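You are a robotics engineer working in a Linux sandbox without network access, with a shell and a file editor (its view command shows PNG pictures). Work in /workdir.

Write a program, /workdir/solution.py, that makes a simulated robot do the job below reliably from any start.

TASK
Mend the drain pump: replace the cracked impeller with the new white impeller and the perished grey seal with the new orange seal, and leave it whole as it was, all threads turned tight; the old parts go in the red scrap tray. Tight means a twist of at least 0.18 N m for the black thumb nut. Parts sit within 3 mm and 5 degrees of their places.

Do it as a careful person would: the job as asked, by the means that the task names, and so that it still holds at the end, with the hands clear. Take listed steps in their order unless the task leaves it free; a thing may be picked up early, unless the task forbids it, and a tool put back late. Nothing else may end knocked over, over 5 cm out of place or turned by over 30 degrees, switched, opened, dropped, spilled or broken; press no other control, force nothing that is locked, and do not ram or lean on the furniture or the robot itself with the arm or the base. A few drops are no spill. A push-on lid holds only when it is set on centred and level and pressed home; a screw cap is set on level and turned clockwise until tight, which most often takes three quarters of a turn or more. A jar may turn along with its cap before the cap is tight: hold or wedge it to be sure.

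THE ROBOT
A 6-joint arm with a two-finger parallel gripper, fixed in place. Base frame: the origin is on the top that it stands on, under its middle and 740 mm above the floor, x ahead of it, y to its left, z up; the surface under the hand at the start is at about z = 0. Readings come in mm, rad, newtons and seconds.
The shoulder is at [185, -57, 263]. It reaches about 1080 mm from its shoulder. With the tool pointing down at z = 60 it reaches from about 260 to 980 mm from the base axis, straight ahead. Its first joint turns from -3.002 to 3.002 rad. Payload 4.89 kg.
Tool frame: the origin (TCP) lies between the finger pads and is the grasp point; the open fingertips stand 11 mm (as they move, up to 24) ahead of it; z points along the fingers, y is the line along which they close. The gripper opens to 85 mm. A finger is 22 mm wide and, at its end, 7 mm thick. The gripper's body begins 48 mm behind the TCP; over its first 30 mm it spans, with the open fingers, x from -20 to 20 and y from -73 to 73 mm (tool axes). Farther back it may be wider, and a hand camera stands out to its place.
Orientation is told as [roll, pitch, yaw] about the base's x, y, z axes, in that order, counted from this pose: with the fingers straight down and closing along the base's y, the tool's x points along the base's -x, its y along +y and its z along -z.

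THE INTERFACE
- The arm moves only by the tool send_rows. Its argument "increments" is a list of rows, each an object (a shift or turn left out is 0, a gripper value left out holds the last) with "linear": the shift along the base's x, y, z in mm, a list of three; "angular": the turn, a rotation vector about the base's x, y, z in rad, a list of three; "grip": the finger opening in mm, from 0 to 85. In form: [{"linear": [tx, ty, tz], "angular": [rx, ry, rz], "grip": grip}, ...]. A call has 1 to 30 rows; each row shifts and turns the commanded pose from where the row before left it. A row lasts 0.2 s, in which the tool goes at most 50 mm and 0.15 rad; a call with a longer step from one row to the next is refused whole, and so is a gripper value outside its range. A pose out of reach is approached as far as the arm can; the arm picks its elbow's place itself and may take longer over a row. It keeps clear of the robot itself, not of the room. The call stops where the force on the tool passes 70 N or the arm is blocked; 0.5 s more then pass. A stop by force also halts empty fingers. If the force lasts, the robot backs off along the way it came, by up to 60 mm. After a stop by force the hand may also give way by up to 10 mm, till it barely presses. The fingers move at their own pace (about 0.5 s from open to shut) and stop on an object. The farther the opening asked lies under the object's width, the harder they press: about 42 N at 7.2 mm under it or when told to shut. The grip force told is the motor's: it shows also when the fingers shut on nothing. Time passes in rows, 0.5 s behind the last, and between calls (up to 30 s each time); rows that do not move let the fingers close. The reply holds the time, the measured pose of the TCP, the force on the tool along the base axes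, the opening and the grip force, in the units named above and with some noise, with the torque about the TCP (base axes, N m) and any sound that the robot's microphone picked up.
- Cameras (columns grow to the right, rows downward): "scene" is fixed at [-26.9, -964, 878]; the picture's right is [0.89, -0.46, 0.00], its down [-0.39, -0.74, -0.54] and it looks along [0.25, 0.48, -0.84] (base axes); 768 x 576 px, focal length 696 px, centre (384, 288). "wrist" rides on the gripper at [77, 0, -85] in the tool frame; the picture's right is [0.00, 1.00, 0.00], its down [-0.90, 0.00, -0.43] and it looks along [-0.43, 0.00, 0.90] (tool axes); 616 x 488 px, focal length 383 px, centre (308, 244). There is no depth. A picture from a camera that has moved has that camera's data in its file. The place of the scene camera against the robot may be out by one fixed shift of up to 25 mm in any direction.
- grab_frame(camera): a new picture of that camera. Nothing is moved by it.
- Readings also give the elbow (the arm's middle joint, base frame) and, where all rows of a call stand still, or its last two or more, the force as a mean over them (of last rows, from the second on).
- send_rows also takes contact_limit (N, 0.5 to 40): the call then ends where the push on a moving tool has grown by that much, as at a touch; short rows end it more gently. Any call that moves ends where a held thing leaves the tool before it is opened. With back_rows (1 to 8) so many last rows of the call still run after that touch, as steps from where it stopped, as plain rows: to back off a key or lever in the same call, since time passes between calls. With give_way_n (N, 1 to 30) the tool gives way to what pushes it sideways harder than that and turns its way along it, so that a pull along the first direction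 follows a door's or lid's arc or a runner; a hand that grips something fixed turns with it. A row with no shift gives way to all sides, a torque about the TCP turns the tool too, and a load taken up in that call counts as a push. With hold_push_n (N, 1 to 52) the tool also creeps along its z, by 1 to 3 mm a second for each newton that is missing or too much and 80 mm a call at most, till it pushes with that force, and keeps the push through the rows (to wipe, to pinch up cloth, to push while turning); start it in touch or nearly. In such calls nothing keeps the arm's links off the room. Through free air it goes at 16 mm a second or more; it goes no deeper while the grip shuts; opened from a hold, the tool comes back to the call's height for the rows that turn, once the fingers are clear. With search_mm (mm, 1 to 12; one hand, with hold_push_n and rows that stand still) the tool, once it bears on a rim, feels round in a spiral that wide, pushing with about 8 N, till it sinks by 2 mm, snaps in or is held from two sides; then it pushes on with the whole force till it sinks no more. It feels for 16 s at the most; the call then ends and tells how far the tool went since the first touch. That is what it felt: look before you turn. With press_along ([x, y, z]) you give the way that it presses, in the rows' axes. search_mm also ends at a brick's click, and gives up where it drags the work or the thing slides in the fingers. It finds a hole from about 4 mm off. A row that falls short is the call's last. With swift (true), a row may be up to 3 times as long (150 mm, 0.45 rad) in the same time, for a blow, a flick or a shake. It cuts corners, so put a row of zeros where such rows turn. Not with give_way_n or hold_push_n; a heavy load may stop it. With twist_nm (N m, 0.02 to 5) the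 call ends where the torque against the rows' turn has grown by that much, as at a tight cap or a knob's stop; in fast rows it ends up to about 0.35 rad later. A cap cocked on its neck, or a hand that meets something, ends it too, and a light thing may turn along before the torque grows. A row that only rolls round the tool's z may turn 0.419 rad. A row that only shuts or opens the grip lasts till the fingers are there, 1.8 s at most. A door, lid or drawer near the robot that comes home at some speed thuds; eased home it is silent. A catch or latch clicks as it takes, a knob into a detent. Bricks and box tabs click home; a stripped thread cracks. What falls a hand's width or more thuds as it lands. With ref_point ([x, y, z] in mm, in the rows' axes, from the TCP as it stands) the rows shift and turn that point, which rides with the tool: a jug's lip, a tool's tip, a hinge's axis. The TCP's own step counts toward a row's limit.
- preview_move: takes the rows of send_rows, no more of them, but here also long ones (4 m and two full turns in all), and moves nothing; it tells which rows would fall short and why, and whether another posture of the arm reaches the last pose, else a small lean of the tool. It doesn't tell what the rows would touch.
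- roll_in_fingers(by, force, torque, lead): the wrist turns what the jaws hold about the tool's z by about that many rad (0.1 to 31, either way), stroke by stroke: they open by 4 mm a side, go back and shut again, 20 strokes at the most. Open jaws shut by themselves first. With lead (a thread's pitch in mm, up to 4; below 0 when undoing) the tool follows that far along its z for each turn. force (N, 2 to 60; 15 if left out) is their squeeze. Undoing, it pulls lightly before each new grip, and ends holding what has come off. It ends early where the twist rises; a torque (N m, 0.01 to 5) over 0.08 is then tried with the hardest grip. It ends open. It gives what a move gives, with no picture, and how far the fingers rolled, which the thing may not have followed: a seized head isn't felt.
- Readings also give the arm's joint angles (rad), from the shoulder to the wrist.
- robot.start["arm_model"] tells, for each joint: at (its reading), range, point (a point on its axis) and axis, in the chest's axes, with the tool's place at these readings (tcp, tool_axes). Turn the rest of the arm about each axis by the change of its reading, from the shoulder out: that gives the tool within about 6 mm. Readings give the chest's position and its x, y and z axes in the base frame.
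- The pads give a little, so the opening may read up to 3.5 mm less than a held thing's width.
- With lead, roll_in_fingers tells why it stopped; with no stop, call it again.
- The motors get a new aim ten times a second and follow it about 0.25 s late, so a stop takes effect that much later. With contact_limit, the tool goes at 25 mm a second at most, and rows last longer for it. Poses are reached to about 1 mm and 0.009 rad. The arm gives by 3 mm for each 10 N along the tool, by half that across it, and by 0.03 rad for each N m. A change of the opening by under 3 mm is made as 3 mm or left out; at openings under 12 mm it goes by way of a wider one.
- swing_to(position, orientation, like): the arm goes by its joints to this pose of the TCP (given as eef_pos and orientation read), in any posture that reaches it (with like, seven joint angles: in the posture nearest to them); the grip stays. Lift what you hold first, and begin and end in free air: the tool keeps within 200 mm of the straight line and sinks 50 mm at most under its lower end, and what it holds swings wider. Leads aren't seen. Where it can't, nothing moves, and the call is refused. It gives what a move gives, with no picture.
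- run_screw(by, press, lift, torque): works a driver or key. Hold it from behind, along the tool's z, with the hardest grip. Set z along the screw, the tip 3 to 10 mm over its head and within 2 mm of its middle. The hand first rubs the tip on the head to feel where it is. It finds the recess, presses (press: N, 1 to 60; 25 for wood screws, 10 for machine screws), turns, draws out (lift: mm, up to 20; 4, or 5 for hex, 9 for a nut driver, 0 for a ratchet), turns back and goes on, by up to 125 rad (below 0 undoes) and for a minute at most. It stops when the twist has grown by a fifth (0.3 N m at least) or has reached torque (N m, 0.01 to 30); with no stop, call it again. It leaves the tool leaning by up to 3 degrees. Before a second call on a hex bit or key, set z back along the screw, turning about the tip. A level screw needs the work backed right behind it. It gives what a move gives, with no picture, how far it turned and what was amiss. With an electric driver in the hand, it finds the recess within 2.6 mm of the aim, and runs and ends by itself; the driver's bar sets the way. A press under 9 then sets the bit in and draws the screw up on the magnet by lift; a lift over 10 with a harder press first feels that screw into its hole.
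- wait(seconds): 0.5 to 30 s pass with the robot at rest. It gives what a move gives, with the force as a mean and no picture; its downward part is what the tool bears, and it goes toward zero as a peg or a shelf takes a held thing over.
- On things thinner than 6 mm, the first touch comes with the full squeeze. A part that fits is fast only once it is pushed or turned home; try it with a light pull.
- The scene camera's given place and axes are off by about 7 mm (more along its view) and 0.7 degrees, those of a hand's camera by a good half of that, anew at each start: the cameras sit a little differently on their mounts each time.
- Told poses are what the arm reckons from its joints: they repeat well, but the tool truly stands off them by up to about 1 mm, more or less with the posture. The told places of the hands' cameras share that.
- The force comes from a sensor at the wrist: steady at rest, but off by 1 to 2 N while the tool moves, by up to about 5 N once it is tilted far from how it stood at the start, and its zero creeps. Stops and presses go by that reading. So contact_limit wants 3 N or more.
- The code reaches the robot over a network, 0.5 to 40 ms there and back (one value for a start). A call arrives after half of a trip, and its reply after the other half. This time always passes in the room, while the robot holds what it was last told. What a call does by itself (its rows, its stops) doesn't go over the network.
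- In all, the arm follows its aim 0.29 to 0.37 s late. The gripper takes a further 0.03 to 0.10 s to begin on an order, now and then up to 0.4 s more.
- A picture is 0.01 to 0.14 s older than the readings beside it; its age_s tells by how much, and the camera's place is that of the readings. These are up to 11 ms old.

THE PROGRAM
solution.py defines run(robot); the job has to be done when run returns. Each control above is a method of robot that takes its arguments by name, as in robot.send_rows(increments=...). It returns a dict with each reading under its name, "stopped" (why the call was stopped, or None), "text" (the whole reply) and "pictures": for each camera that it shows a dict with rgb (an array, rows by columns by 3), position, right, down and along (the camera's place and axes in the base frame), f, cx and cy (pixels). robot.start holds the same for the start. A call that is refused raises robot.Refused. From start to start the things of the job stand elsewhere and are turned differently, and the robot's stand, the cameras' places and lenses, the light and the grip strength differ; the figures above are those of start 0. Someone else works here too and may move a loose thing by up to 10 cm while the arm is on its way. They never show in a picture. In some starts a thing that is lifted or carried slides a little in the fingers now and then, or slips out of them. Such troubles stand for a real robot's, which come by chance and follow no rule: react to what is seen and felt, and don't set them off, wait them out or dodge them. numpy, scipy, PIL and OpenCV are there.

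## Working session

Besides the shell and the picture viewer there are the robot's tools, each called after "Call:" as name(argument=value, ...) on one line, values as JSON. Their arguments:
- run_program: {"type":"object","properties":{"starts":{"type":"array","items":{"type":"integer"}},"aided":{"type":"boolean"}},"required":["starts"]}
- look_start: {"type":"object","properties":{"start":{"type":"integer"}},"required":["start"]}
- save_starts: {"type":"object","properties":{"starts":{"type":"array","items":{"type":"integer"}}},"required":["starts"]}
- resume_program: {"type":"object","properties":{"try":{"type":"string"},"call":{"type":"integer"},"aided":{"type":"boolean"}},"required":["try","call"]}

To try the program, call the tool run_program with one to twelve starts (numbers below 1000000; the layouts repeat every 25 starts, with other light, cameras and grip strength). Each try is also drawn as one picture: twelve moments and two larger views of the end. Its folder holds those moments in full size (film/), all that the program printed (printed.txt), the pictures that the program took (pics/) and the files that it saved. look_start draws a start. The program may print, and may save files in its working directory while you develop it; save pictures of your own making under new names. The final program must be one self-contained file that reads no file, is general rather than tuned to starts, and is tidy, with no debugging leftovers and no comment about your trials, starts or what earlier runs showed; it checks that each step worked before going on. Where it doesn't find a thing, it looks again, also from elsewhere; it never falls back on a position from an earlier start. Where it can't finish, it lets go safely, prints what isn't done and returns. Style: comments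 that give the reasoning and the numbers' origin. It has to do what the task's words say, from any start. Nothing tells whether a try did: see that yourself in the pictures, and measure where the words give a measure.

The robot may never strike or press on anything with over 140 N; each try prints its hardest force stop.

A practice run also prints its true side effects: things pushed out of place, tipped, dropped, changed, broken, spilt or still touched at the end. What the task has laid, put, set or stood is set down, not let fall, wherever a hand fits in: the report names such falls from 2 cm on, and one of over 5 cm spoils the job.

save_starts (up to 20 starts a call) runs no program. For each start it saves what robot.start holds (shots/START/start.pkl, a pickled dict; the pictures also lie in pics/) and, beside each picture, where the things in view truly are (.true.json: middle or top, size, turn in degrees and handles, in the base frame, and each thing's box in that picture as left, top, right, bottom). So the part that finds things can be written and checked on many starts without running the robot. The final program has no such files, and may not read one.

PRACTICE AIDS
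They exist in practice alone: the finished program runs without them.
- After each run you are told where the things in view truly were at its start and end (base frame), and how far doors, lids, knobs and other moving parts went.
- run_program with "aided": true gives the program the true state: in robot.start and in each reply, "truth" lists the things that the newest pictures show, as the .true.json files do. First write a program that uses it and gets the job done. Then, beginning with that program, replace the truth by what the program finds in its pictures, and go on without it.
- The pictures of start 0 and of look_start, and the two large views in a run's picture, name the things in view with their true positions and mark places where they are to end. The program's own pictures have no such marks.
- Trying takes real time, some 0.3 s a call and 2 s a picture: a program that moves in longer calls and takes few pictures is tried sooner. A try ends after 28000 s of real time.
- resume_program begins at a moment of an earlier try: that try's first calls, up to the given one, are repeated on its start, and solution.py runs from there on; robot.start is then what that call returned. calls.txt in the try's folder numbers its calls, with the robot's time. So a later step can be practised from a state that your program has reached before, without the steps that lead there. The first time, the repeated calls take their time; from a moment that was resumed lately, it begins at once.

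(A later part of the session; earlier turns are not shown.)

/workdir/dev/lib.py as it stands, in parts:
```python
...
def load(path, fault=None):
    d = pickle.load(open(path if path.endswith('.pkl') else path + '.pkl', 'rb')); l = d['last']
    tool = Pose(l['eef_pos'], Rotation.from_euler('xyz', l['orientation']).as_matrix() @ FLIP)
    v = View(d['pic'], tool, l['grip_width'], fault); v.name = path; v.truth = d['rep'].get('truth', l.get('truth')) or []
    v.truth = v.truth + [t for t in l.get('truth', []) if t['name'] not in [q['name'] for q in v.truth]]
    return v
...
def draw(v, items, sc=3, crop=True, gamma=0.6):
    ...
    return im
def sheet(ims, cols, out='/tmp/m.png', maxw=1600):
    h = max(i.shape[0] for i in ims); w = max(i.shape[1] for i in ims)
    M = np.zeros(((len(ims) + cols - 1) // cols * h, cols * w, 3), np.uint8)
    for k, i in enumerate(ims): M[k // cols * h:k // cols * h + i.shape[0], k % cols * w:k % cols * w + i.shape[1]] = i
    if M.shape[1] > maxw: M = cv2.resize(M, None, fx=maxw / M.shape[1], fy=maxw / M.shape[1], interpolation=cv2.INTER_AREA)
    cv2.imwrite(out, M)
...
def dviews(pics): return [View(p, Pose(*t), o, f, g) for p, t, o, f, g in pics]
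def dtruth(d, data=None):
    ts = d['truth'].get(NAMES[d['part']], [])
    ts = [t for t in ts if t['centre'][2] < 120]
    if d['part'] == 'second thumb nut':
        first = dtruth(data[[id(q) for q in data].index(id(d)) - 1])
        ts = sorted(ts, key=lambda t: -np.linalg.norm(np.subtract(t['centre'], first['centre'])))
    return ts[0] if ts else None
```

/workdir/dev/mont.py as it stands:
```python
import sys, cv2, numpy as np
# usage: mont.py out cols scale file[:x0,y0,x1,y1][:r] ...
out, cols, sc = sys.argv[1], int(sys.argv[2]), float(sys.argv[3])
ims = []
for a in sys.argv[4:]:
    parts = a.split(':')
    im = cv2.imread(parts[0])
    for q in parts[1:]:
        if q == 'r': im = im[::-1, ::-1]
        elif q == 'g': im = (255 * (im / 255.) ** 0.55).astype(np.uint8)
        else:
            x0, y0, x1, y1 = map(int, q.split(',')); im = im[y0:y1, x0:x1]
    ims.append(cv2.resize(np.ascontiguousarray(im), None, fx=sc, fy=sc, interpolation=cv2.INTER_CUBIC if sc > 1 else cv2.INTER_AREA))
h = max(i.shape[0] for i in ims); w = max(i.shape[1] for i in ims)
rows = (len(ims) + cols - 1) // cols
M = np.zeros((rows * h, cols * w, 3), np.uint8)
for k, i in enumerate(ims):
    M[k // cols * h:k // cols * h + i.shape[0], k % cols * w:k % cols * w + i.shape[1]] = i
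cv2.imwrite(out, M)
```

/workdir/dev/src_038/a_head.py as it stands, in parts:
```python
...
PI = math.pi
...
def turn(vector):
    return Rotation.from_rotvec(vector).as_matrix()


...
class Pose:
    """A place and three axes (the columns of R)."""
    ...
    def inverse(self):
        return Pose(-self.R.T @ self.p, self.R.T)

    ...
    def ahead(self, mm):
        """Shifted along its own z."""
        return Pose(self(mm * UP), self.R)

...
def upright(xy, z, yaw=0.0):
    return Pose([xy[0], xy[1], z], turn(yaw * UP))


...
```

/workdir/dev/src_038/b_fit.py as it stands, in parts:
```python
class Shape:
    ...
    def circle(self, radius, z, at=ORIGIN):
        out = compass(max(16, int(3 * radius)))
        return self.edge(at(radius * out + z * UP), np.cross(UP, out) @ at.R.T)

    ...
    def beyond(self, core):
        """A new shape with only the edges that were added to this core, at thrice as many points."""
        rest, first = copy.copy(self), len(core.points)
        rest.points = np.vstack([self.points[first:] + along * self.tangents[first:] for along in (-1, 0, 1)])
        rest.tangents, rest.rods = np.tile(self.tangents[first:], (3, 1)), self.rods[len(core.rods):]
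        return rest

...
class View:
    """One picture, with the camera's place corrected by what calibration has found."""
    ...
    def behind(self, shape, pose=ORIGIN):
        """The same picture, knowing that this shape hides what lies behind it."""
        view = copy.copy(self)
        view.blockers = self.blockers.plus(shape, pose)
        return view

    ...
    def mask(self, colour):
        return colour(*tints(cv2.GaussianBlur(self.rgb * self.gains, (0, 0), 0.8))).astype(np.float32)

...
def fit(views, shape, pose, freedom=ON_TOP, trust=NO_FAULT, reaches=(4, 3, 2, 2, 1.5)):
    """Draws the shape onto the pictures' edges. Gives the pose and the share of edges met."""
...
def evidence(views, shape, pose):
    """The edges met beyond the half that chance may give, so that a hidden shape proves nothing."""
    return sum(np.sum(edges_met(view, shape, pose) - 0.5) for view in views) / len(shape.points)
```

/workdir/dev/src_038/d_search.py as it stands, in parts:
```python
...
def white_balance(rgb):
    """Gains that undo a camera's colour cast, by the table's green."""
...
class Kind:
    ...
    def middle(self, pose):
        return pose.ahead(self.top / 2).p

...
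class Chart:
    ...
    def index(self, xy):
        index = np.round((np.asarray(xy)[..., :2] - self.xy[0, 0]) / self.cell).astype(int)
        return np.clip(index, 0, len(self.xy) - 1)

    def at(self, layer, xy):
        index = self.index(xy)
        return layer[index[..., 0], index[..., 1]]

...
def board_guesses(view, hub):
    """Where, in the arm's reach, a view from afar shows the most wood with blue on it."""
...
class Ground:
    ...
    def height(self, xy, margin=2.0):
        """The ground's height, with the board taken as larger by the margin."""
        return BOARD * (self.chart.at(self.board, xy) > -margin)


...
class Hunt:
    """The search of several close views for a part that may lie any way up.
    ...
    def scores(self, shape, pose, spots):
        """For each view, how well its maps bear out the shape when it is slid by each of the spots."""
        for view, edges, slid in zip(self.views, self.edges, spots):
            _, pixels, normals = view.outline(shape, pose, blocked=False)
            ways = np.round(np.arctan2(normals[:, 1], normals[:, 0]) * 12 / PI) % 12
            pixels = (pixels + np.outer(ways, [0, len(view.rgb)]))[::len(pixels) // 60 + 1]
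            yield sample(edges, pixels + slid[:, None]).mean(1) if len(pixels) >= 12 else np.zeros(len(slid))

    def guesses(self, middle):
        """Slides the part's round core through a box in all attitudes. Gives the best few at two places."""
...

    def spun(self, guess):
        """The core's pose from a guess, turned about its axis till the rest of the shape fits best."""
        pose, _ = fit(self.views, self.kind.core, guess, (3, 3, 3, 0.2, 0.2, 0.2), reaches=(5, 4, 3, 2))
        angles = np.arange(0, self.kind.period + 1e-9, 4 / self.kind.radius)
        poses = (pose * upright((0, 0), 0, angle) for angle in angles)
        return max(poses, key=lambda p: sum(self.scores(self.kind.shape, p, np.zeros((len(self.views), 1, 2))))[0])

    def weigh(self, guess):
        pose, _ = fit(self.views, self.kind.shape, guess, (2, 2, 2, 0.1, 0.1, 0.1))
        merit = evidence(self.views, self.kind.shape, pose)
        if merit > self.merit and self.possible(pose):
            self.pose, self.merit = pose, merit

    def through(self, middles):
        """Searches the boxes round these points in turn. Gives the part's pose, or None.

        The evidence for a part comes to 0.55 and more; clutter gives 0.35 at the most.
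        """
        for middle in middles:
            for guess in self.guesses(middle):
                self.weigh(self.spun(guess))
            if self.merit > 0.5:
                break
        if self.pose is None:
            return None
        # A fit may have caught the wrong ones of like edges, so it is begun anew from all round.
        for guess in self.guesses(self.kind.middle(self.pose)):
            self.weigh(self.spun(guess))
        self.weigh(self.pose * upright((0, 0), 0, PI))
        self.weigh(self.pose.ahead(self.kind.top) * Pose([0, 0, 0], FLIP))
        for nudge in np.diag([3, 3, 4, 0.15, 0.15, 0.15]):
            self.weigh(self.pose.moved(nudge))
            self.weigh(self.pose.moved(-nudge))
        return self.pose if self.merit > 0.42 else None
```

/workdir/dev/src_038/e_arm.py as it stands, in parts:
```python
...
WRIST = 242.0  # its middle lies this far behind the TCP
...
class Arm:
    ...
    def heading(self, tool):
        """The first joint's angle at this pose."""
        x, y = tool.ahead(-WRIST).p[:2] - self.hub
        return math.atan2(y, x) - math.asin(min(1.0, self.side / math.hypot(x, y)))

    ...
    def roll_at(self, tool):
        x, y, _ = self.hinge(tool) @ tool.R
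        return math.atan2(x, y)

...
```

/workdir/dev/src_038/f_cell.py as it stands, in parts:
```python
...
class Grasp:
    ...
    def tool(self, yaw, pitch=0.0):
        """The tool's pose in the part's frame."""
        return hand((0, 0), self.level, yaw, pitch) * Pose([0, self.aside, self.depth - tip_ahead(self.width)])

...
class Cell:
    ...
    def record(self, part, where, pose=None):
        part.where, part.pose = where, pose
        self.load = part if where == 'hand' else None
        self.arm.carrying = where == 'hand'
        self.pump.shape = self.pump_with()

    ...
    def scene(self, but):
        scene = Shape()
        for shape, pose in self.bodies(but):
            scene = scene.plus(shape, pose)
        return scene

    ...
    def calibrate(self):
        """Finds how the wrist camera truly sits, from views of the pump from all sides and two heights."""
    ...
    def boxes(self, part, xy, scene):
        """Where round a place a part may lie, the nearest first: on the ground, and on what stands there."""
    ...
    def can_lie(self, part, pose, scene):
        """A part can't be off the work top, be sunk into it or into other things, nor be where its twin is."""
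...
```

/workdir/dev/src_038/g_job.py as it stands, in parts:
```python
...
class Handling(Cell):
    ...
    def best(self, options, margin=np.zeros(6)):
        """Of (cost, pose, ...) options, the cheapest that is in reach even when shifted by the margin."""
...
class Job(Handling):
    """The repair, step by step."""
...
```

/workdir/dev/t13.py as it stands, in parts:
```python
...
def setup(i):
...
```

```bash
cd /workdir && cat > dev/r85.py <<'EOF'
exec(open('/workdir/dev/lib.py').read())
import time
P = '/workdir/runs/038_start85/pics/'
def pic(n, cam='wrist'):
    p = P + '%03d_%s' % (n, cam); d = json.load(open(p + '.json')); d['rgb'] = np.array(Image.open(p + '.png').convert('RGB')); return d
class R: start = pickle.load(open('/workdir/shots/85/start.pkl', 'rb'))
job = Job(R()); arm = job.arm
def view(n, opening):
    p = pic(n)
    if job.gains is None: job.gains = white_balance(p['rgb'])
    return View(p, View(p).told * arm.mount.inverse(), opening, job.fault, job.gains)
queue = [[3], [6, 8, 11, 13]]
job.from_above = lambda xy, h: [view(n, 85) for n in queue.pop(0)]
around = [[17, 19, 22, 24]]
job.from_around = lambda xy: [view(n, 0) for n in around.pop(0)]
job.places = lambda: board_guesses(View(pic(1, 'scene'), gains=white_balance(pic(1, 'scene')['rgb'])), arm.hub)
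job.calibrate()
print('hub', arm.hub, 'pump', job.pump.pose.p, job.pump.pose.yaw, job.fault, 'tray', job.tray.pose.p)
for p in job.nuts + [job.old_impeller, job.old_seal]: job.record(p, 'tray', job.tray.pose)
for p in (job.new_seal, job.new_impeller): job.record(p, 'pump')
job.record(job.chamber, 'loose', upright((6, -408), 0))
EOF
cat > /tmp/a.py <<'EOF'
exec(open('/workdir/dev/r85.py').read())
g = job.ground
print('room at', g.chart.at(g.room, (6, -408)), 'board', g.chart.at(g.board, (6, -408)), 'bare', g.chart.at(g.bare, (6, -408)))
part = job.chamber; scene = job.scene(part)
for ns in ([749, 754, 759, 765], [770, 775, 780, 786], [788, 790, 792, 794]):
    views = [view(n, 0).behind(scene) for n in ns]
    print([v.tool.p for v in views])
    xy = views[-1].tool.p[:2]
    def poss(pose):
        ok = job.can_lie(part, pose, scene); c = pose(part.shape.corners)
        print('  ', part.middle(pose), '%.2f' % pose.tilt, ok, '%.2f' % evidence(views, part.shape, pose), (c[:, 2] - g.height(c, -8)).min())
        return ok
    h = Hunt(views, part, poss); pose = h.through(job.boxes(part, xy, scene)); print(pose and pose.p, h.merit)
im = np.dstack([g.room > 0, g.bare > 0, g.board > 0]).astype(np.uint8) * 200
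i = g.chart.index((6, -408)); cv2.circle(im, (int(i[1]), int(i[0])), 3, (255, 255, 255), -1)
i = g.chart.index(arm.hub); cv2.circle(im, (int(i[1]), int(i[0])), 6, (255, 255, 255), 1)
cv2.imwrite('/tmp/m.png', cv2.resize(im[::-1, ::-1], None, fx=2, fy=2))
EOF
python3 /tmp/a.py
```

```text
hub [59.9  -0.08] pump [ 231.67 -447.71    0.  ] -1.5460562328857983 [ 2.61  2.57 -1.16  0.    0.01  0.  ] tray [ 210.71 -691.82    9.  ]
room at 168.0 board -104.0 bare 104.0
[array([  89.14, -339.05,  254.6 ]), array([  91.37, -339.35,  215.34]), array([  90.54, -340.03,  215.16]), array([  89.67, -340.54,  253.84])]
   [ 252.54 -422.69   77.17] 0.68 False 0.02 17.695791023826377
   [ 253.18 -418.35   69.9 ] 2.01 False 0.02 -2.064664583483932
   [ 234.35 -425.62   79.49] 1.61 False 0.01 4.214798308575823
None 0.0
[array([ -10.61, -475.38,  254.86]), array([ -15.28, -487.98,  221.21]), array([ -17.39, -489.66,  216.61]), array([ -17.2 , -489.3 ,  249.61])]
   [   9.85 -409.01   33.16] 1.57 False 0.93 -26.16031494809291
None 0.0
[array([  75.97, -535.79,  254.13]), array([  75.36, -536.  ,  214.52]), array([  76.03, -536.25,  214.3 ]), array([  76.55, -535.67,  255.75])]
None 0.0
```

```bash
cd /workdir && cat > /tmp/a.py <<'EOF'
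exec(open('/workdir/dev/r85.py').read())
g = job.ground
part = job.chamber; scene = job.scene(part)
views = [view(n, 0).behind(scene) for n in [770, 775, 780, 786]]
h = Hunt(views, part, lambda p: True); true = h.through(job.boxes(part, views[-1].tool.p[:2], scene)); print(true.p, h.merit, job.can_lie(part, true, scene))
for ns in ([749, 754, 759, 765], [770, 775, 780, 786], [788, 790, 792, 794]):
    views = [view(n, 0).behind(scene) for n in ns]
    xy = views[-1].tool.p[:2]
    h = Hunt(views, part, lambda p: True)
    print('scores', [float(s[0]) for s in h.scores(part.core, true, np.zeros((4, 1, 2)))], 'evid', evidence(views, part.shape, true))
    m = min(job.boxes(part, xy, scene), key=lambda m: np.linalg.norm(m - part.middle(true)))
    print('box', m, part.middle(true), [part.middle(q) for q in h.guesses(m)])
ims = []
for n in (749, 754, 759, 765):
    v = view(n, 0); ims += [draw(v, [(part.shape, true)], 1, False), (np.dstack([v.mask(part.colour)] * 3) * 255).astype(np.uint8)]
sheet(ims, 4)
EOF
python3 /tmp/a.py; grep -l drops.pkl dev/*.py; tail -n 40 dev/e12.py
```

```text
hub [59.9  -0.08] pump [ 231.67 -447.71    0.  ] -1.5460562328857983 [ 2.61  2.57 -1.16  0.    0.01  0.  ] tray [ 210.71 -691.82    9.  ]
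[  16.29 -374.59   33.18] 1.0376106194690264 True
scores [0.7806766629219055, 0.5422489643096924, 0.7257580161094666, 0.7677156329154968] evid 0.6581858407079646
box [   9.67 -420.54   48.  ] [   9.86 -408.99   33.14] [array([   5.42, -408.91,   34.  ]), array([   5.42, -404.94,   34.  ]), array([   9.39, -408.91,   34.  ]), array([  -2.52, -404.94,   34.  ]), array([  -2.52, -416.85,   34.  ])]
scores [0.7490166425704956, 0.761187732219696, 0.7576910853385925, 0.6467205882072449] evid 1.0376106194690264
box [ -17.2 -409.3   48. ] [   9.86 -408.99   33.14] [array([   6.35, -405.61,   41.94]), array([   6.35, -409.58,   37.97]), array([  14.29, -409.58,   34.  ]), array([  10.32, -377.8 ,   37.97]), array([   6.35, -401.64,   53.86])]
scores [0.25584059953689575, 0.70835280418396, 0.0, 0.6785179972648621] evid 0.6570796460176991
box [  -3.45 -375.67   48.  ] [   9.86 -408.99   33.14] []
dev/t11.py
dev/t12.py
dev/t13.py


def run(robot):
    """Data harness: drops every part somewhere and takes pictures of it."""
    job = Job(robot); arm = job.arm
    rng = np.random.default_rng(int(abs(robot.start['eef_pos'][0] * 10)) + int(robot.start['pictures']['scene']['rgb'].sum()) % 1000)
    job.calibrate()
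    for part in job.nuts + [job.chamber, job.old_impeller, job.old_seal, job.new_seal, job.new_impeller]:
        try:
            job.take_off(part) if part.where == 'pump' else job.pick_up(part)
            arm.rise(job.clear())
            kind = rng.choice(['ground', 'ground', 'pump', 'tray'] if part not in job.nuts + [job.chamber] else ['ground', 'ground', 'near'] if part in job.nuts else ['ground'])
            if kind == 'ground': xy = job.free_places(part)[rng.integers(4)].p[:2]
            elif kind == 'pump': xy = job.pump.pose.p[:2] + rng.normal(0, 25, 2)
            elif kind == 'near': xy = job.pump.pose([rng.uniform(-90, 90), rng.choice([-1, 1]) * rng.uniform(50, 90), 0])[:2]
            else: xy = job.tray.pose.p[:2] + rng.normal(0, 35, 2)
            pitch = rng.choice([0, 0.3, 0.6, 0.9])
            arm.travel(arm.rolled(xy, job.clear() + 10, rng.uniform(-2, 2), pitch), job.clear() + 10)
            job.record(part, 'ground', upright(xy, BOARD))
            arm.grip(85, 3)
            print('DROP', part.name, kind, pitch, np.round(xy), 'call', _N[0])
            _log('DROP', part.name, kind, str(pitch), str(xy))
            for roll in sorted(ROUND_THE_WRIST, reverse=arm.roll > 0):
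                arm.travel(arm.rolled(xy, 235 + 20 * math.copysign(1, abs(roll) - 1.5), roll), 200)
                job.look()
        except (Mishap, Unfinished) as trouble:
            print('trouble', part.name, trouble)
            if job.load: job.record(job.load, 'ground', upright(arm.tool.p, BOARD))
            arm.grip(85); arm.rise(220)
```

View /tmp/m.png

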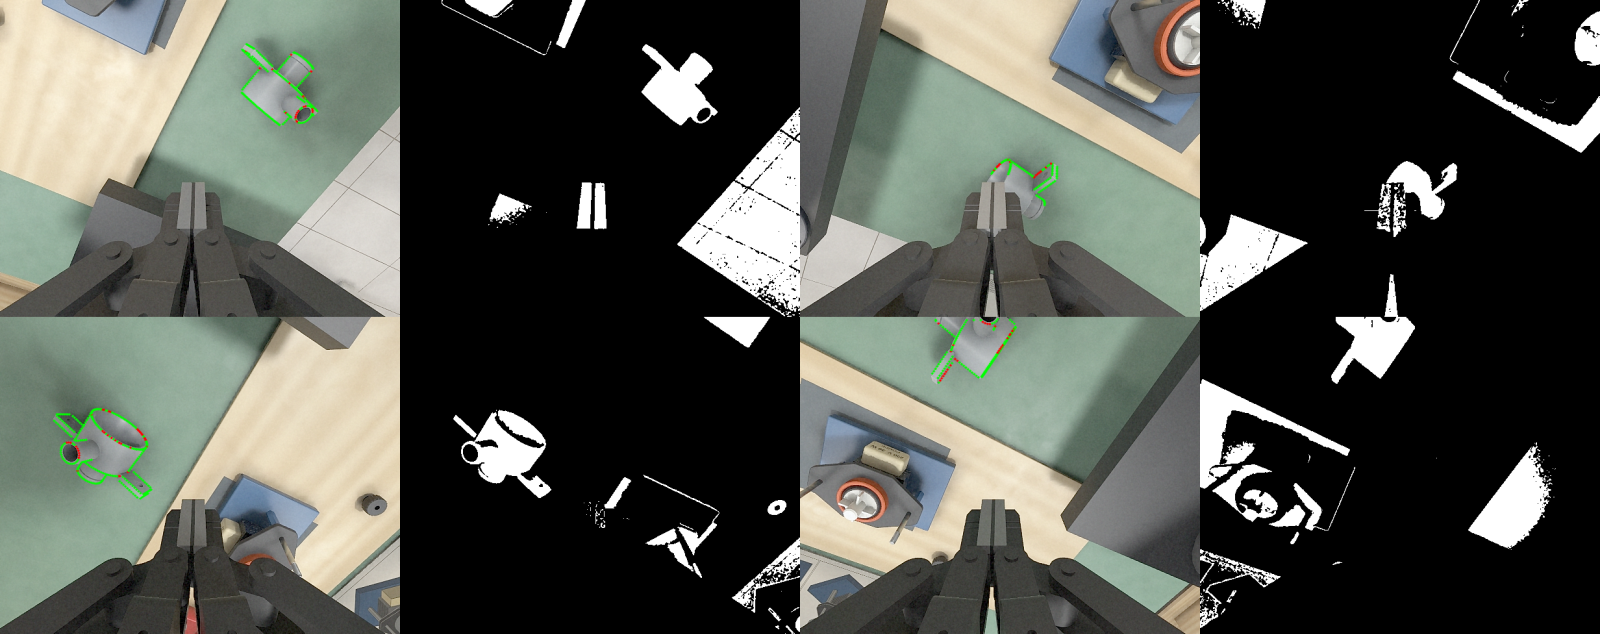

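```bash
cd /workdir && cat > /tmp/a.py <<'EOF'
exec(open('/workdir/dev/r85.py').read())
g = job.ground
part = job.chamber; scene = job.scene(part)
views = [view(n, 0).behind(scene) for n in [770, 775, 780, 786]]
h = Hunt(views, part, lambda p: True); true = h.through(job.boxes(part, views[-1].tool.p[:2], scene)); print(true.R)
for ns in ([749, 754, 759, 765], [770, 775, 780, 786]):
    views = [view(n, 0).behind(scene) for n in ns]
    xy = views[-1].tool.p[:2]
    h = Hunt(views, part, lambda p: True)
    m = min(job.boxes(part, xy, scene), key=lambda m: np.linalg.norm(m - part.middle(true)))
    for q in h.guesses(m):
        s = h.spun(q); f, _ = fit(views, part.shape, s, (2, 2, 2, 0.1, 0.1, 0.1))
        print(part.middle(q), q.R[:, 2], '| spun', part.middle(s), s.R[:, 2], s.R[:, 1], '| %.2f' % evidence(views, part.shape, f))
    ang = np.arange(0, 2 * PI, PI / 12)
    print(np.array([sum(h.scores(part.shape, true * upright((0, 0), 0, a), np.zeros((4, 1, 2))))[0] for a in ang]))
    marks = part.shape.beyond(part.core)
    print(np.array([sum(h.scores(marks, true * upright((0, 0), 0, a), np.zeros((4, 1, 2))))[0] for a in ang]))
    print(np.array([evidence(views, part.shape, true * upright((0, 0), 0, a)) for a in ang]))
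EOF
python3 /tmp/a.py; cat dev/t13.py
```

```text
hub [59.9  -0.08] pump [ 231.67 -447.71    0.  ] -1.5460562328857983 [ 2.61  2.57 -1.16  0.    0.01  0.  ] tray [ 210.71 -691.82    9.  ]
[[-0.93  0.32 -0.18]
 [ 0.17 -0.06 -0.98]
 [-0.33 -0.94 -0.  ]]
[   5.42 -408.91   34.  ] [-0. -1.  0.] | spun [   6.27 -409.78   31.95] [-0.07 -1.   -0.  ] [-0.41  0.02  0.91] | -0.06
[   5.42 -404.94   34.  ] [-0.38 -0.92  0.  ] | spun [   6.23 -406.62   34.81] [-0.34 -0.94  0.01] [-0.02  0.02  1.  ] | -0.18
[   9.39 -408.91   34.  ] [-0.1  -0.92  0.38] | spun [  10.32 -409.06   33.83] [-0.08 -0.93  0.35] [0.09 0.35 0.93] | -0.32
[  -2.52 -404.94   34.  ] [-0.46 -0.53 -0.71] | spun [  -1.5  -405.33   34.34] [-0.47 -0.52 -0.71] [ 0.05 -0.82  0.57] | -0.43
[  -2.52 -416.85   34.  ] [-0.46 -0.8  -0.38] | spun [  -1.47 -415.74   32.53] [-0.47 -0.78 -0.41] [ 0.12 -0.52  0.85] | -0.36
[2.96 2.51 2.28 2.34 2.37 2.45 2.43 2.38 2.3  2.33 2.42 2.6  2.87 2.49 2.27 2.24 2.14 2.21 2.15 2.19 2.03 2.08 2.19 2.43]
[2.87 1.73 1.12 1.28 1.11 1.33 0.98 0.89 0.83 1.02 1.26 1.82 2.74 1.7  1.02 1.01 0.61 0.7  0.75 0.85 0.71 0.95 1.09 1.56]
[0.66 0.21 0.18 0.19 0.21 0.27 0.25 0.21 0.19 0.18 0.21 0.26 0.62 0.25 0.19 0.14 0.11 0.14 0.13 0.17 0.1  0.09 0.11 0.2 ]
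[   6.35 -405.61   41.94] [-0.1  -0.92 -0.38] | spun [   8.39 -406.04   39.06] [-0.09 -0.94 -0.33] [-0.29 -0.29  0.91] | -0.08
[   6.35 -409.58   37.97] [-0. -1.  0.] | spun [   8.62 -408.79   34.1 ] [-0.12 -0.99 -0.03] [-0.11 -0.02  0.99] | 0.93
[  14.29 -409.58   34.  ] [-0.38 -0.92  0.  ] | spun [  12.05 -408.95   32.9 ] [-0.28 -0.96 -0.04] [ 0.39 -0.08 -0.92] | -0.22
[  10.32 -377.8    37.97] [0. 1. 0.] | spun [  11.77 -378.45   34.77] [0.05 1.   0.05] [ 0.79 -0.07  0.61] | -0.28
[   6.35 -401.64   53.86] [-0.19  0.33  0.92] | spun [   6.61 -401.36   51.19] [-0.19  0.34  0.92] [-0.49 -0.85  0.21] | -0.75
[3.18 2.62 2.26 2.15 2.23 2.41 2.5  2.36 2.28 2.38 2.63 2.97 3.07 2.83 2.52 2.33 2.34 2.44 2.47 2.25 2.06 2.11 2.38 2.66]
[3.33 2.08 1.39 0.94 0.94 1.14 1.35 1.18 1.01 1.27 1.93 2.72 3.3  2.55 1.65 1.25 1.19 1.31 1.39 1.11 0.93 1.08 1.61 2.31]
[1.04 0.32 0.16 0.1  0.18 0.31 0.3  0.26 0.17 0.19 0.31 0.49 0.93 0.49 0.32 0.25 0.28 0.3  0.29 0.15 0.01 0.03 0.14 0.39]
exec(open('/workdir/dev/lib.py').read())
import time
cv2.setNumThreads(1)
data = pickle.load(open('/workdir/dev/drops.pkl', 'rb'))
class R:
    start = pickle.load(open('/workdir/shots/0/start.pkl', 'rb')); Refused = Exception
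def setup(i):
    d = data[i]; same = [q for q in data if q['run'] == d['run']]
    job = Job(R); part = [p for p in job.parts if p.name == d['part']][0]
    pt = [q['truth']['pump motor'][0] for q in same if 'pump motor' in q['truth']][0]
    high = dviews(same[0]['high'])
    job.pump.pose = fit(high, job.pump.shape, upright(pt['centre'], 0, math.radians(pt['yaw'])))[0]
    job.ground = Ground(high, job.pump.pose.p, job.arm.hub)
    for t in (job.tray, job.new_seal, job.new_impeller): assert job.spot(t, high)
    for q in same:
        p = [p for p in job.parts if p.name == q['part']][0]; t = dtruth(q, data)
        job.record(p, 'loose', upright(t['centre'], t['centre'][2] - p.top / 2, math.radians(t['yaw'])) if t else upright((0, 0), -700))
        if q is d: break
    return job, part, d
if __name__ == '__main__':
  out = {}
  for i in eval(sys.argv[1]):
    job, part, d = setup(i); t = dtruth(d, data) or dict(centre=[0, 0, -700], tilt=0)
    scene = job.scene(part); views = [v.behind(scene) for v in dviews(d['pics'])]
    t0 = time.time()
    hunt = Hunt(views, part, lambda pose: job.can_lie(part, pose, scene))
    pose = hunt.through(job.boxes(part, np.array(d['xy']), scene)); t1 = time.time() - t0
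    if hunt.pose is None: print(i, d['part'], t['centre'], 'nothing'); continue
    c = hunt.pose([0, -13.5 if d['part'] == 'chamber' else 0, part.top / 2]); tl = math.degrees(hunt.pose.tilt)
    dt = min(abs(tl - t['tilt']), abs(180 - tl - t['tilt']) if 'seal' in d['part'] else 999); e = c - t['centre']
    msg = ''
    if pose:
        out[i] = (pose.p, pose.R)
        job.found(part, pose, ORIGIN); t0 = time.time(); opts = sorted(job.grasp_options(part), key=lambda o: o[0])
        msg = '%d opts %.1fs ' % (len(opts), time.time() - t0) + ('cost %.0f lean %.2f w %.0f' % (opts[0][0], opts[0][1].lean, opts[0][2].width) if opts else 'NO GRASP')
    print(i, d['part'], t['centre'], t['tilt'], '%.0fs' % t1, 'merit %.2f' % hunt.merit, np.round(e, 1), 'dt %.0f' % dt, 'OK' if pose and np.linalg.norm(e) < 3 and dt < 6 else 'XXXX' if pose else 'none', msg, flush=True)
  pickle.dump(out, open('/tmp/found%d.pkl' % i, 'wb'))
```

```bash
cd /workdir && nproc && cat > /tmp/b.py <<'EOF'
import sys
exec(open('/workdir/dev/t13.py').read().split("if __name__")[0])
poses = pickle.load(open('/workdir/dev/drop_poses.pkl', 'rb'))
print(len(data), len(poses))
from collections import Counter
print(Counter(d['part'] for d in data))
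print([(i, dtruth(d, data) and dtruth(d, data)['tilt'], i in poses) for i, d in enumerate(data) if d['part'] == 'chamber'])
EOF
python3 /tmp/b.py; ls runs | sed 's/_.*//' | uniq -c | tr '\n' ' '; grep -h "Mishap" runs/0{25,26,27,36,37,38}_*/printed.txt | sort | uniq -c | sort -rn
```

```text
2
62 56
Counter({'first thumb nut': 9, 'second thumb nut': 9, 'chamber': 9, 'cracked impeller': 9, 'perished seal': 9, 'new seal': 9, 'new impeller': 8})
[(2, 9, True), (9, 0, True), (16, 0, True), (23, 0, True), (30, 149, False), (36, 0, True), (43, 56, False), (50, 136, False), (57, 0, True)]
      1 002       1 004       1 005       1 006       1 007       1 008       1 009       1 010       1 011       1 012       1 013       1 014       1 015       1 016       6 017       6 018      12 019       9 020       2 021      12 022      12 023       1 024      12 025      12 026      12 027       1 028       1 029       4 030       1 031       1 032       1 033       2 034       1 035      12 036      12 037      12 038       6 Mishap: the fingers lost the chamber.
      5 Mishap: the picture doesn't show the chamber.
      3 Mishap: the picture doesn't show the new seal.
      3 Mishap: the picture doesn't show the new impeller.
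      2 Mishap: the picture doesn't show the second thumb nut.
      2 Mishap: the picture doesn't show the first thumb nut.
      2 Mishap: the hand doesn't get to the chamber.
      1 Mishap: the hand doesn't get to the pump.
      1 Mishap: the fingers missed the new seal.
      1 Mishap: the fingers lost the perished seal.
      1 Mishap: the cracked impeller didn't come to rest where it should.
```

```bash
cd /workdir && python3 dev/t13.py '[30,43,50]'; P=runs/038_start85/pics; python3 dev/mont.py /tmp/m1.png 5 0.5 $(for n in 401 407 416 420 435 443 469 503 509 516 527 531 567 573 580 594 604 656 662 669 677 733 739 749; do echo $P/${n}_wrist.png; done); cat > /tmp/a.py <<'EOF'
exec(open('/workdir/dev/r85.py').read())
for n in [394,401,407,416,435,437,439,441,443,469,471,477,503,509,516,527,567,573,580,594,656,662,669,677,733,739]:
    t = view(n, 0).tool; print(n, t.p, 'lean %.2f' % t.lean, t.R[:, 2], 'roll %.2f' % arm.roll_at(t), 'wrist', t.ahead(-WRIST).p, 'r %.0f' % np.linalg.norm(t.ahead(-WRIST).p[:2] - arm.hub), 'head %.2f' % arm.heading(t))
EOF
python3 /tmp/a.py
```

```text
30 chamber [203.0, -515.0, 43.0] nothing
43 chamber [77.0, -415.0, 40.0] 56 9s merit 1.01 [ 0.4 -0.  -0.5] dt 0 OK 186 opts 0.5s cost 20 lean 0.88 w 31
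50 chamber [-12.0, -722.0, 28.0] 136 33s merit 0.13 [182.4 228.8 118.7] dt 75 none 
hub [59.9  -0.08] pump [ 231.67 -447.71    0.  ] -1.5460562328857983 [ 2.61  2.57 -1.16  0.    0.01  0.  ] tray [ 210.71 -691.82    9.  ]
394 [  30.21 -531.32  112.1 ] lean 0.00 [ 0.  0. -1.] roll 1.26 wrist [  29.89 -531.38  354.1 ] r 532 head -1.88
401 [  30.89 -530.55   78.36] lean 0.01 [-0.01  0.01 -1.  ] roll 1.26 wrist [  32.36 -531.86  320.35] r 532 head -1.88
407 [  31.53 -531.54  254.69] lean 0.00 [-0.  0. -1.] roll 2.35 wrist [  31.77 -532.1   496.69] r 533 head -1.88
416 [ 174.18 -557.24  253.84] lean 0.00 [ 0.  0. -1.] roll -2.35 wrist [ 173.28 -557.4   495.84] r 569 head -1.61
435 [ 159.65 -544.08  160.53] lean 0.73 [ 0.47 -0.48 -0.75] roll -0.96 wrist [  47.09 -428.85  341.13] r 429 head -1.92
437 [ 159.65 -544.08  160.52] lean 0.73 [ 0.47 -0.48 -0.75] roll -0.96 wrist [  47.1  -428.85  341.13] r 429 head -1.92
439 [ 159.64 -544.08  160.52] lean 0.73 [ 0.47 -0.48 -0.75] roll -0.96 wrist [  47.11 -428.85  341.13] r 429 head -1.92
441 [ 159.65 -544.08  160.52] lean 0.73 [ 0.47 -0.48 -0.75] roll -0.96 wrist [  47.1  -428.85  341.13] r 429 head -1.92
443 [ 159.65 -544.08  160.52] lean 0.73 [ 0.47 -0.48 -0.75] roll -0.96 wrist [  47.1  -428.85  341.13] r 429 head -1.92
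469 [ 151.17 -566.73  293.21] lean 0.75 [ 0.68  0.02 -0.73] roll -1.51 wrist [ -12.98 -570.62  470.98] r 575 head -1.93
471 [ 151.14 -566.88  292.17] lean 0.75 [ 0.68  0.02 -0.73] roll -1.51 wrist [ -12.98 -570.76  469.97] r 575 head -1.93
477 [ 151.14 -566.88  292.17] lean 0.75 [ 0.68  0.02 -0.73] roll -1.51 wrist [ -12.98 -570.76  469.97] r 575 head -1.93
503 [ 172.72 -557.45   99.85] lean 0.27 [ 0.2  -0.18 -0.96] roll -0.87 wrist [ 124.54 -512.97  332.8 ] r 517 head -1.71
509 [ 179.6  -563.86   65.16] lean 0.27 [ 0.2  -0.18 -0.96] roll -0.84 wrist [ 131.52 -519.2   298.09] r 524 head -1.69
516 [  46.73 -467.02   78.39] lean 1.05 [-0.44  0.74 -0.5 ] roll -0.32 wrist [ 153.96 -647.21  199.21] r 654 head -1.63
527 [  51.75 -475.71  254.12] lean 0.00 [ 0. -0. -1.] roll -2.35 wrist [  51.54 -475.42  496.12] r 475 head -1.87
567 [  29.5  -433.72  110.59] lean 0.29 [-0.29  0.03 -0.96] roll -1.06 wrist [  99.03 -439.83  342.3 ] r 441 head -1.79
573 [  18.36 -434.09   77.31] lean 0.29 [-0.29  0.02 -0.96] roll -1.09 wrist [  88.   -440.02  309.  ] r 441 head -1.82
580 [  39.37 -391.95  101.49] lean 1.05 [-0.43  0.75 -0.5 ] roll -0.33 wrist [ 142.99 -574.64  221.71] r 581 head -1.66
594 [  90.17 -386.62  354.09] lean 0.00 [-0. -0. -1.] roll -2.35 wrist [  90.57 -386.62  596.09] r 388 head -1.84
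656 [  43.32 -402.42  110.87] lean 0.29 [-0.14  0.26 -0.96] roll 2.43 wrist [  76.65 -464.3   342.44] r 465 head -1.83
662 [  39.02 -392.31   76.32] lean 0.31 [-0.14  0.27 -0.95] roll 2.43 wrist [  72.12 -457.33  307.05] r 457 head -1.84
669 [  38.64 -340.74  100.47] lean 0.30 [-0.26  0.15 -0.95] roll 1.86 wrist [ 100.77 -377.43  331.46] r 380 head -1.82
677 [  48.48 -346.65  109.43] lean 0.31 [-0.26  0.15 -0.95] roll 1.90 wrist [ 112.34 -383.92  339.86] r 387 head -1.79
733 [  50.24 -339.6   110.54] lean 0.30 [-0.3  -0.   -0.95] roll 1.35 wrist [ 122.55 -338.6   341.48] r 344 head -1.79
739 [  40.58 -339.64   76.88] lean 0.30 [-0.3  -0.01 -0.95] roll 1.31 wrist [ 112.74 -338.34  307.86] r 342 head -1.82
```

View /tmp/m1.png

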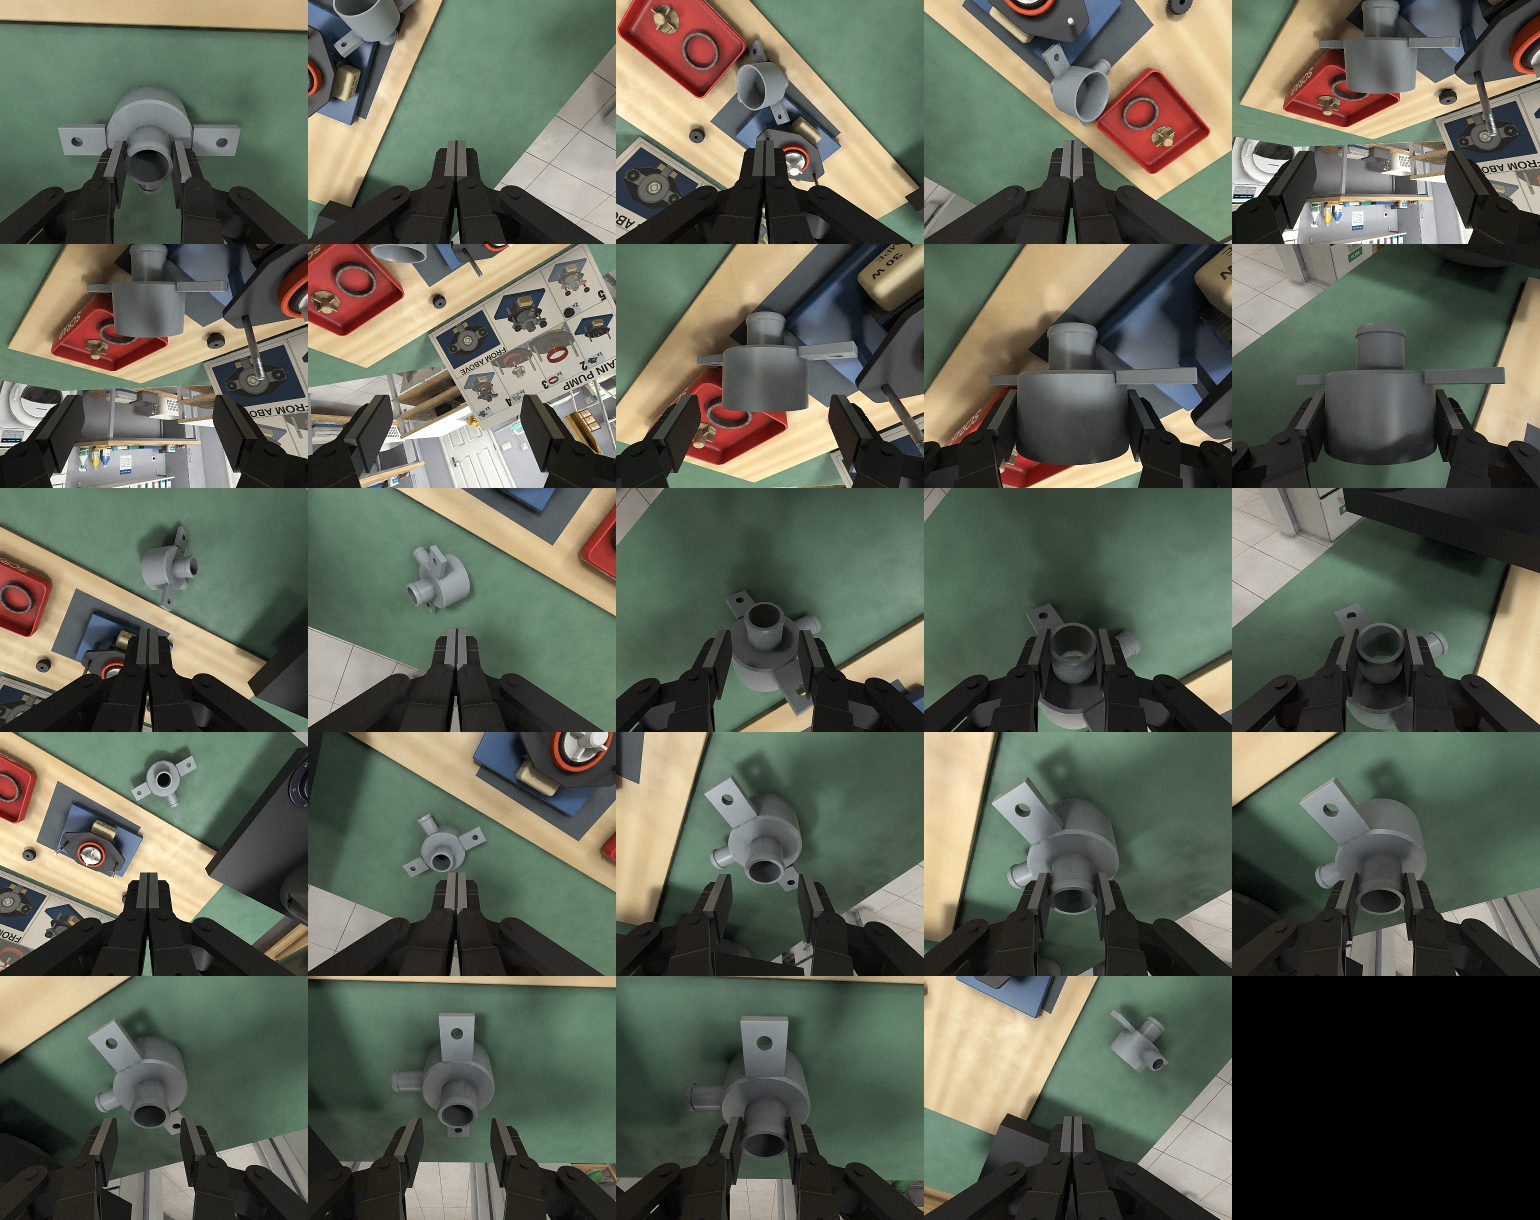

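```bash
cd /workdir && cat > dev/cases.py <<'EOF'
# tipped-chamber cases: (name, job, views, xy)
exec(open('/workdir/dev/r85.py').read())
cv2.setNumThreads(1)
job85 = job
cases = []
for ns in ([407, 409, 411, 413], [416, 418, 420, 422], [527, 529, 531, 533], [749, 754, 759, 765], [770, 775, 780, 786], [788, 790, 792, 794], [800, 805, 810, 815]):
    vs = [view(n, 0).behind(job.scene(job.chamber)) for n in ns]
    cases.append(('85_%d' % ns[0], job, vs, vs[-1].tool.p[:2]))
exec(open('/workdir/dev/t13.py').read().split("if __name__")[0].split('\n', 1)[1])
for i in (2, 9, 30, 43, 50):
    j, part, d = setup(i)
    cases.append(('d%d' % i, j, [v.behind(j.scene(part)) for v in dviews(d['pics'])], np.array(d['xy'])))
EOF
cat > /tmp/a.py <<'EOF'
exec(open('/workdir/dev/cases.py').read())
ims = []
for name, j, vs, xy in cases:
    if name in ('d30', 'd50', '85_407'): ims += [draw(v, [], 1, False) for v in vs]
sheet(ims, 4)
EOF
python3 /tmp/a.py
```

```text
hub [59.9  -0.08] pump [ 231.67 -447.71    0.  ] -1.5460562328857983 [ 2.61  2.57 -1.16  0.    0.01  0.  ] tray [ 210.71 -691.82    9.  ]
```

View /tmp/m.png

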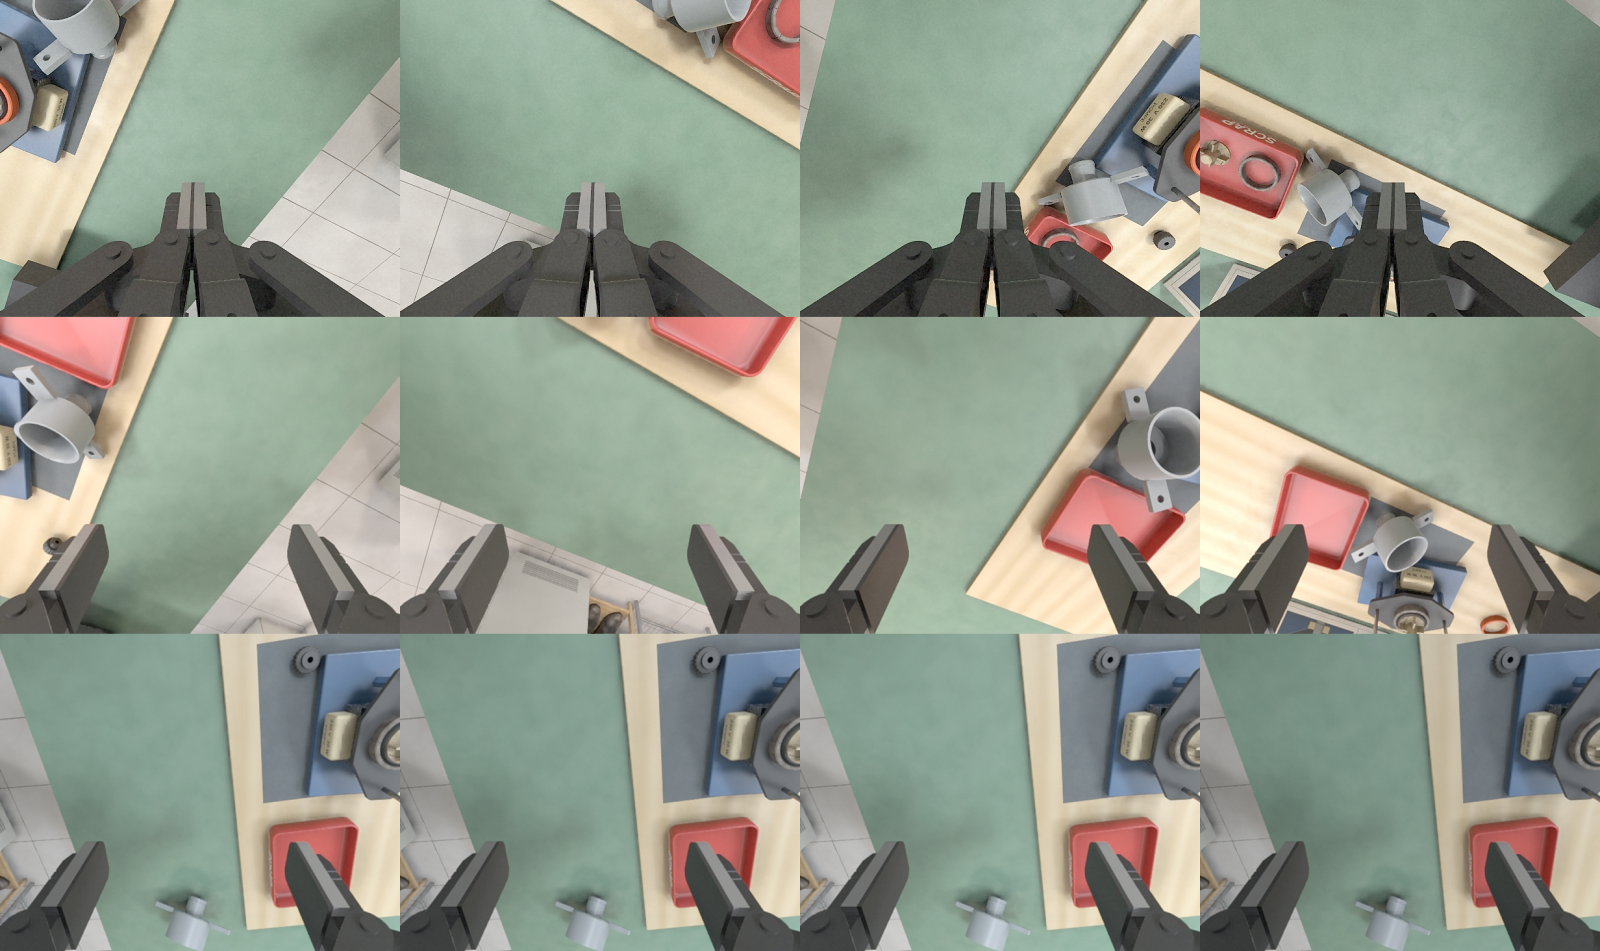

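```bash
cd /workdir && cat > /tmp/a.py <<'EOF'
exec(open('/workdir/dev/cases.py').read())
truth = {}
for name, j, vs, xy in cases:
    if name in ('85_416', '85_527', '85_770', 'd43', 'd2'):
        part = j.chamber; scene = j.scene(part)
        h = Hunt(vs, part, lambda p: True); truth[name] = h.through(j.boxes(part, xy, scene)); print(name, part.middle(truth[name]), truth[name].tilt, h.merit)
truth['85_749'] = truth['85_788'] = truth['85_800'] = truth['85_770']; truth['85_407'] = truth['85_416']
pickle.dump({k: (p.p, p.R) for k, p in truth.items()}, open('/workdir/dev/cases.pkl', 'wb'))
for reaches, free in (((5, 4, 3, 2), (3, 3, 3, .2, .2, .2)), ((5, 5, 4, 4, 3, 3, 2, 2), (3, 3, 3, .2, .2, .2)), ((10, 8, 6, 4, 3, 2), (3, 3, 3, .2, .2, .2)), ((14, 12, 10, 8, 6, 4, 3, 2), (3, 3, 3, .2, .2, .2))):
    out = []; t0 = time.time()
    for name, j, vs, xy in cases:
        if name not in truth: continue
        part = j.chamber; rng = np.random.default_rng(1); ok = 0
        for k in range(12):
            a = rng.uniform(0, 2 * PI); t = truth[name]
            g = Pose(part.middle(t) + rng.uniform(-4, 4, 3), t.R @ turn(0.21 * np.array([math.cos(a), math.sin(a), 0]))).ahead(-part.top / 2)
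            p, _ = fit(vs, part.core, g, free, reaches=reaches)
            ok += p.R[:, 2] @ t.R[:, 2] > math.cos(0.04) and np.linalg.norm(p.p - t.p) < 2
        out.append('%s %d' % (name, ok))
    print(reaches, out, '%.0fs' % (time.time() - t0))
EOF
python3 /tmp/a.py
```

```text
hub [59.9  -0.08] pump [ 231.67 -447.71    0.  ] -1.5460562328857983 [ 2.61  2.57 -1.16  0.    0.01  0.  ] tray [ 210.71 -691.82    9.  ]
85_416 [ 174.24 -557.84   45.01] 2.377461612113327 1.073008849557522
85_527 [  29.39 -449.82   46.99] 0.9742174288286121 1.2444690265486726
85_770 [   9.86 -408.99   33.14] 1.5721367350382551 1.0376106194690264
d2 [ 319.13 -417.91   40.18] 0.16226764349164563 1.295353982300885
d43 [  75.59 -426.13   46.96] 0.9775040504522827 1.0066371681415929
(5, 4, 3, 2) ['85_407 2', '85_416 2', '85_527 2', '85_749 0', '85_770 2', '85_788 0', '85_800 1', 'd2 0', 'd43 2'] 6s
(5, 5, 4, 4, 3, 3, 2, 2) ['85_407 10', '85_416 10', '85_527 11', '85_749 6', '85_770 7', '85_788 4', '85_800 9', 'd2 9', 'd43 10'] 11s
(10, 8, 6, 4, 3, 2) ['85_407 11', '85_416 12', '85_527 12', '85_749 11', '85_770 6', '85_788 9', '85_800 12', 'd2 12', 'd43 12'] 9s
(14, 12, 10, 8, 6, 4, 3, 2) ['85_407 11', '85_416 12', '85_527 12', '85_749 12', '85_770 5', '85_788 10', '85_800 12', 'd2 12', 'd43 12'] 12s
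```

```bash
cd /workdir && (python3 dev/t13.py 'range(0,31)' > /tmp/old1.txt & python3 dev/t13.py 'range(31,62)' > /tmp/old2.txt; wait); cat /tmp/old1.txt /tmp/old2.txt | grep -c ' OK'; cat /tmp/old1.txt /tmp/old2.txt | grep -v ' OK'
python3 - <<'EOF'
import re
p='/workdir/src/d_search.py'; s=open(p).read()
old=s[s.index('    def spun(self, guess):'):s.index('    def weigh(self, guess):')]
new='''    def pursue(self, guess):
        """Fits the core to a guess, and turns it about its axis till the rest of the shape fits best."""
        # A guess may be tilted by 0.25 rad, which puts a large part's rim far off.
        reaches = np.geomspace(2 + 0.3 * self.radius, 2, 7)
        pose, _ = fit(self.views, self.kind.core, guess, (3, 3, 3, 0.2, 0.2, 0.2), reaches=reaches)
        angles = np.arange(0, self.kind.period + 1e-9, 4 / self.kind.radius)
        poses = (pose * upright((0, 0), 0, angle) for angle in angles)
        pose = max(poses, key=lambda p: sum(self.scores(self.kind.shape, p, np.zeros((len(self.views), 1, 2))))[0])
        self.weigh(pose)
        if self.kind.period > PI:  # the chamber's ears fit either way round
            self.weigh(pose * upright((0, 0), 0, PI))

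'''
s=s.replace(old,new).replace('self.weigh(self.spun(guess))','self.pursue(guess)').replace("        self.weigh(self.pose * upright((0, 0), 0, PI))\n","")
open(p,'w').write(s)
EOF
```

```text
Still running in the background as job /tmp/bash_jobs.1000/28adb8c90244 (pid 9243).
```

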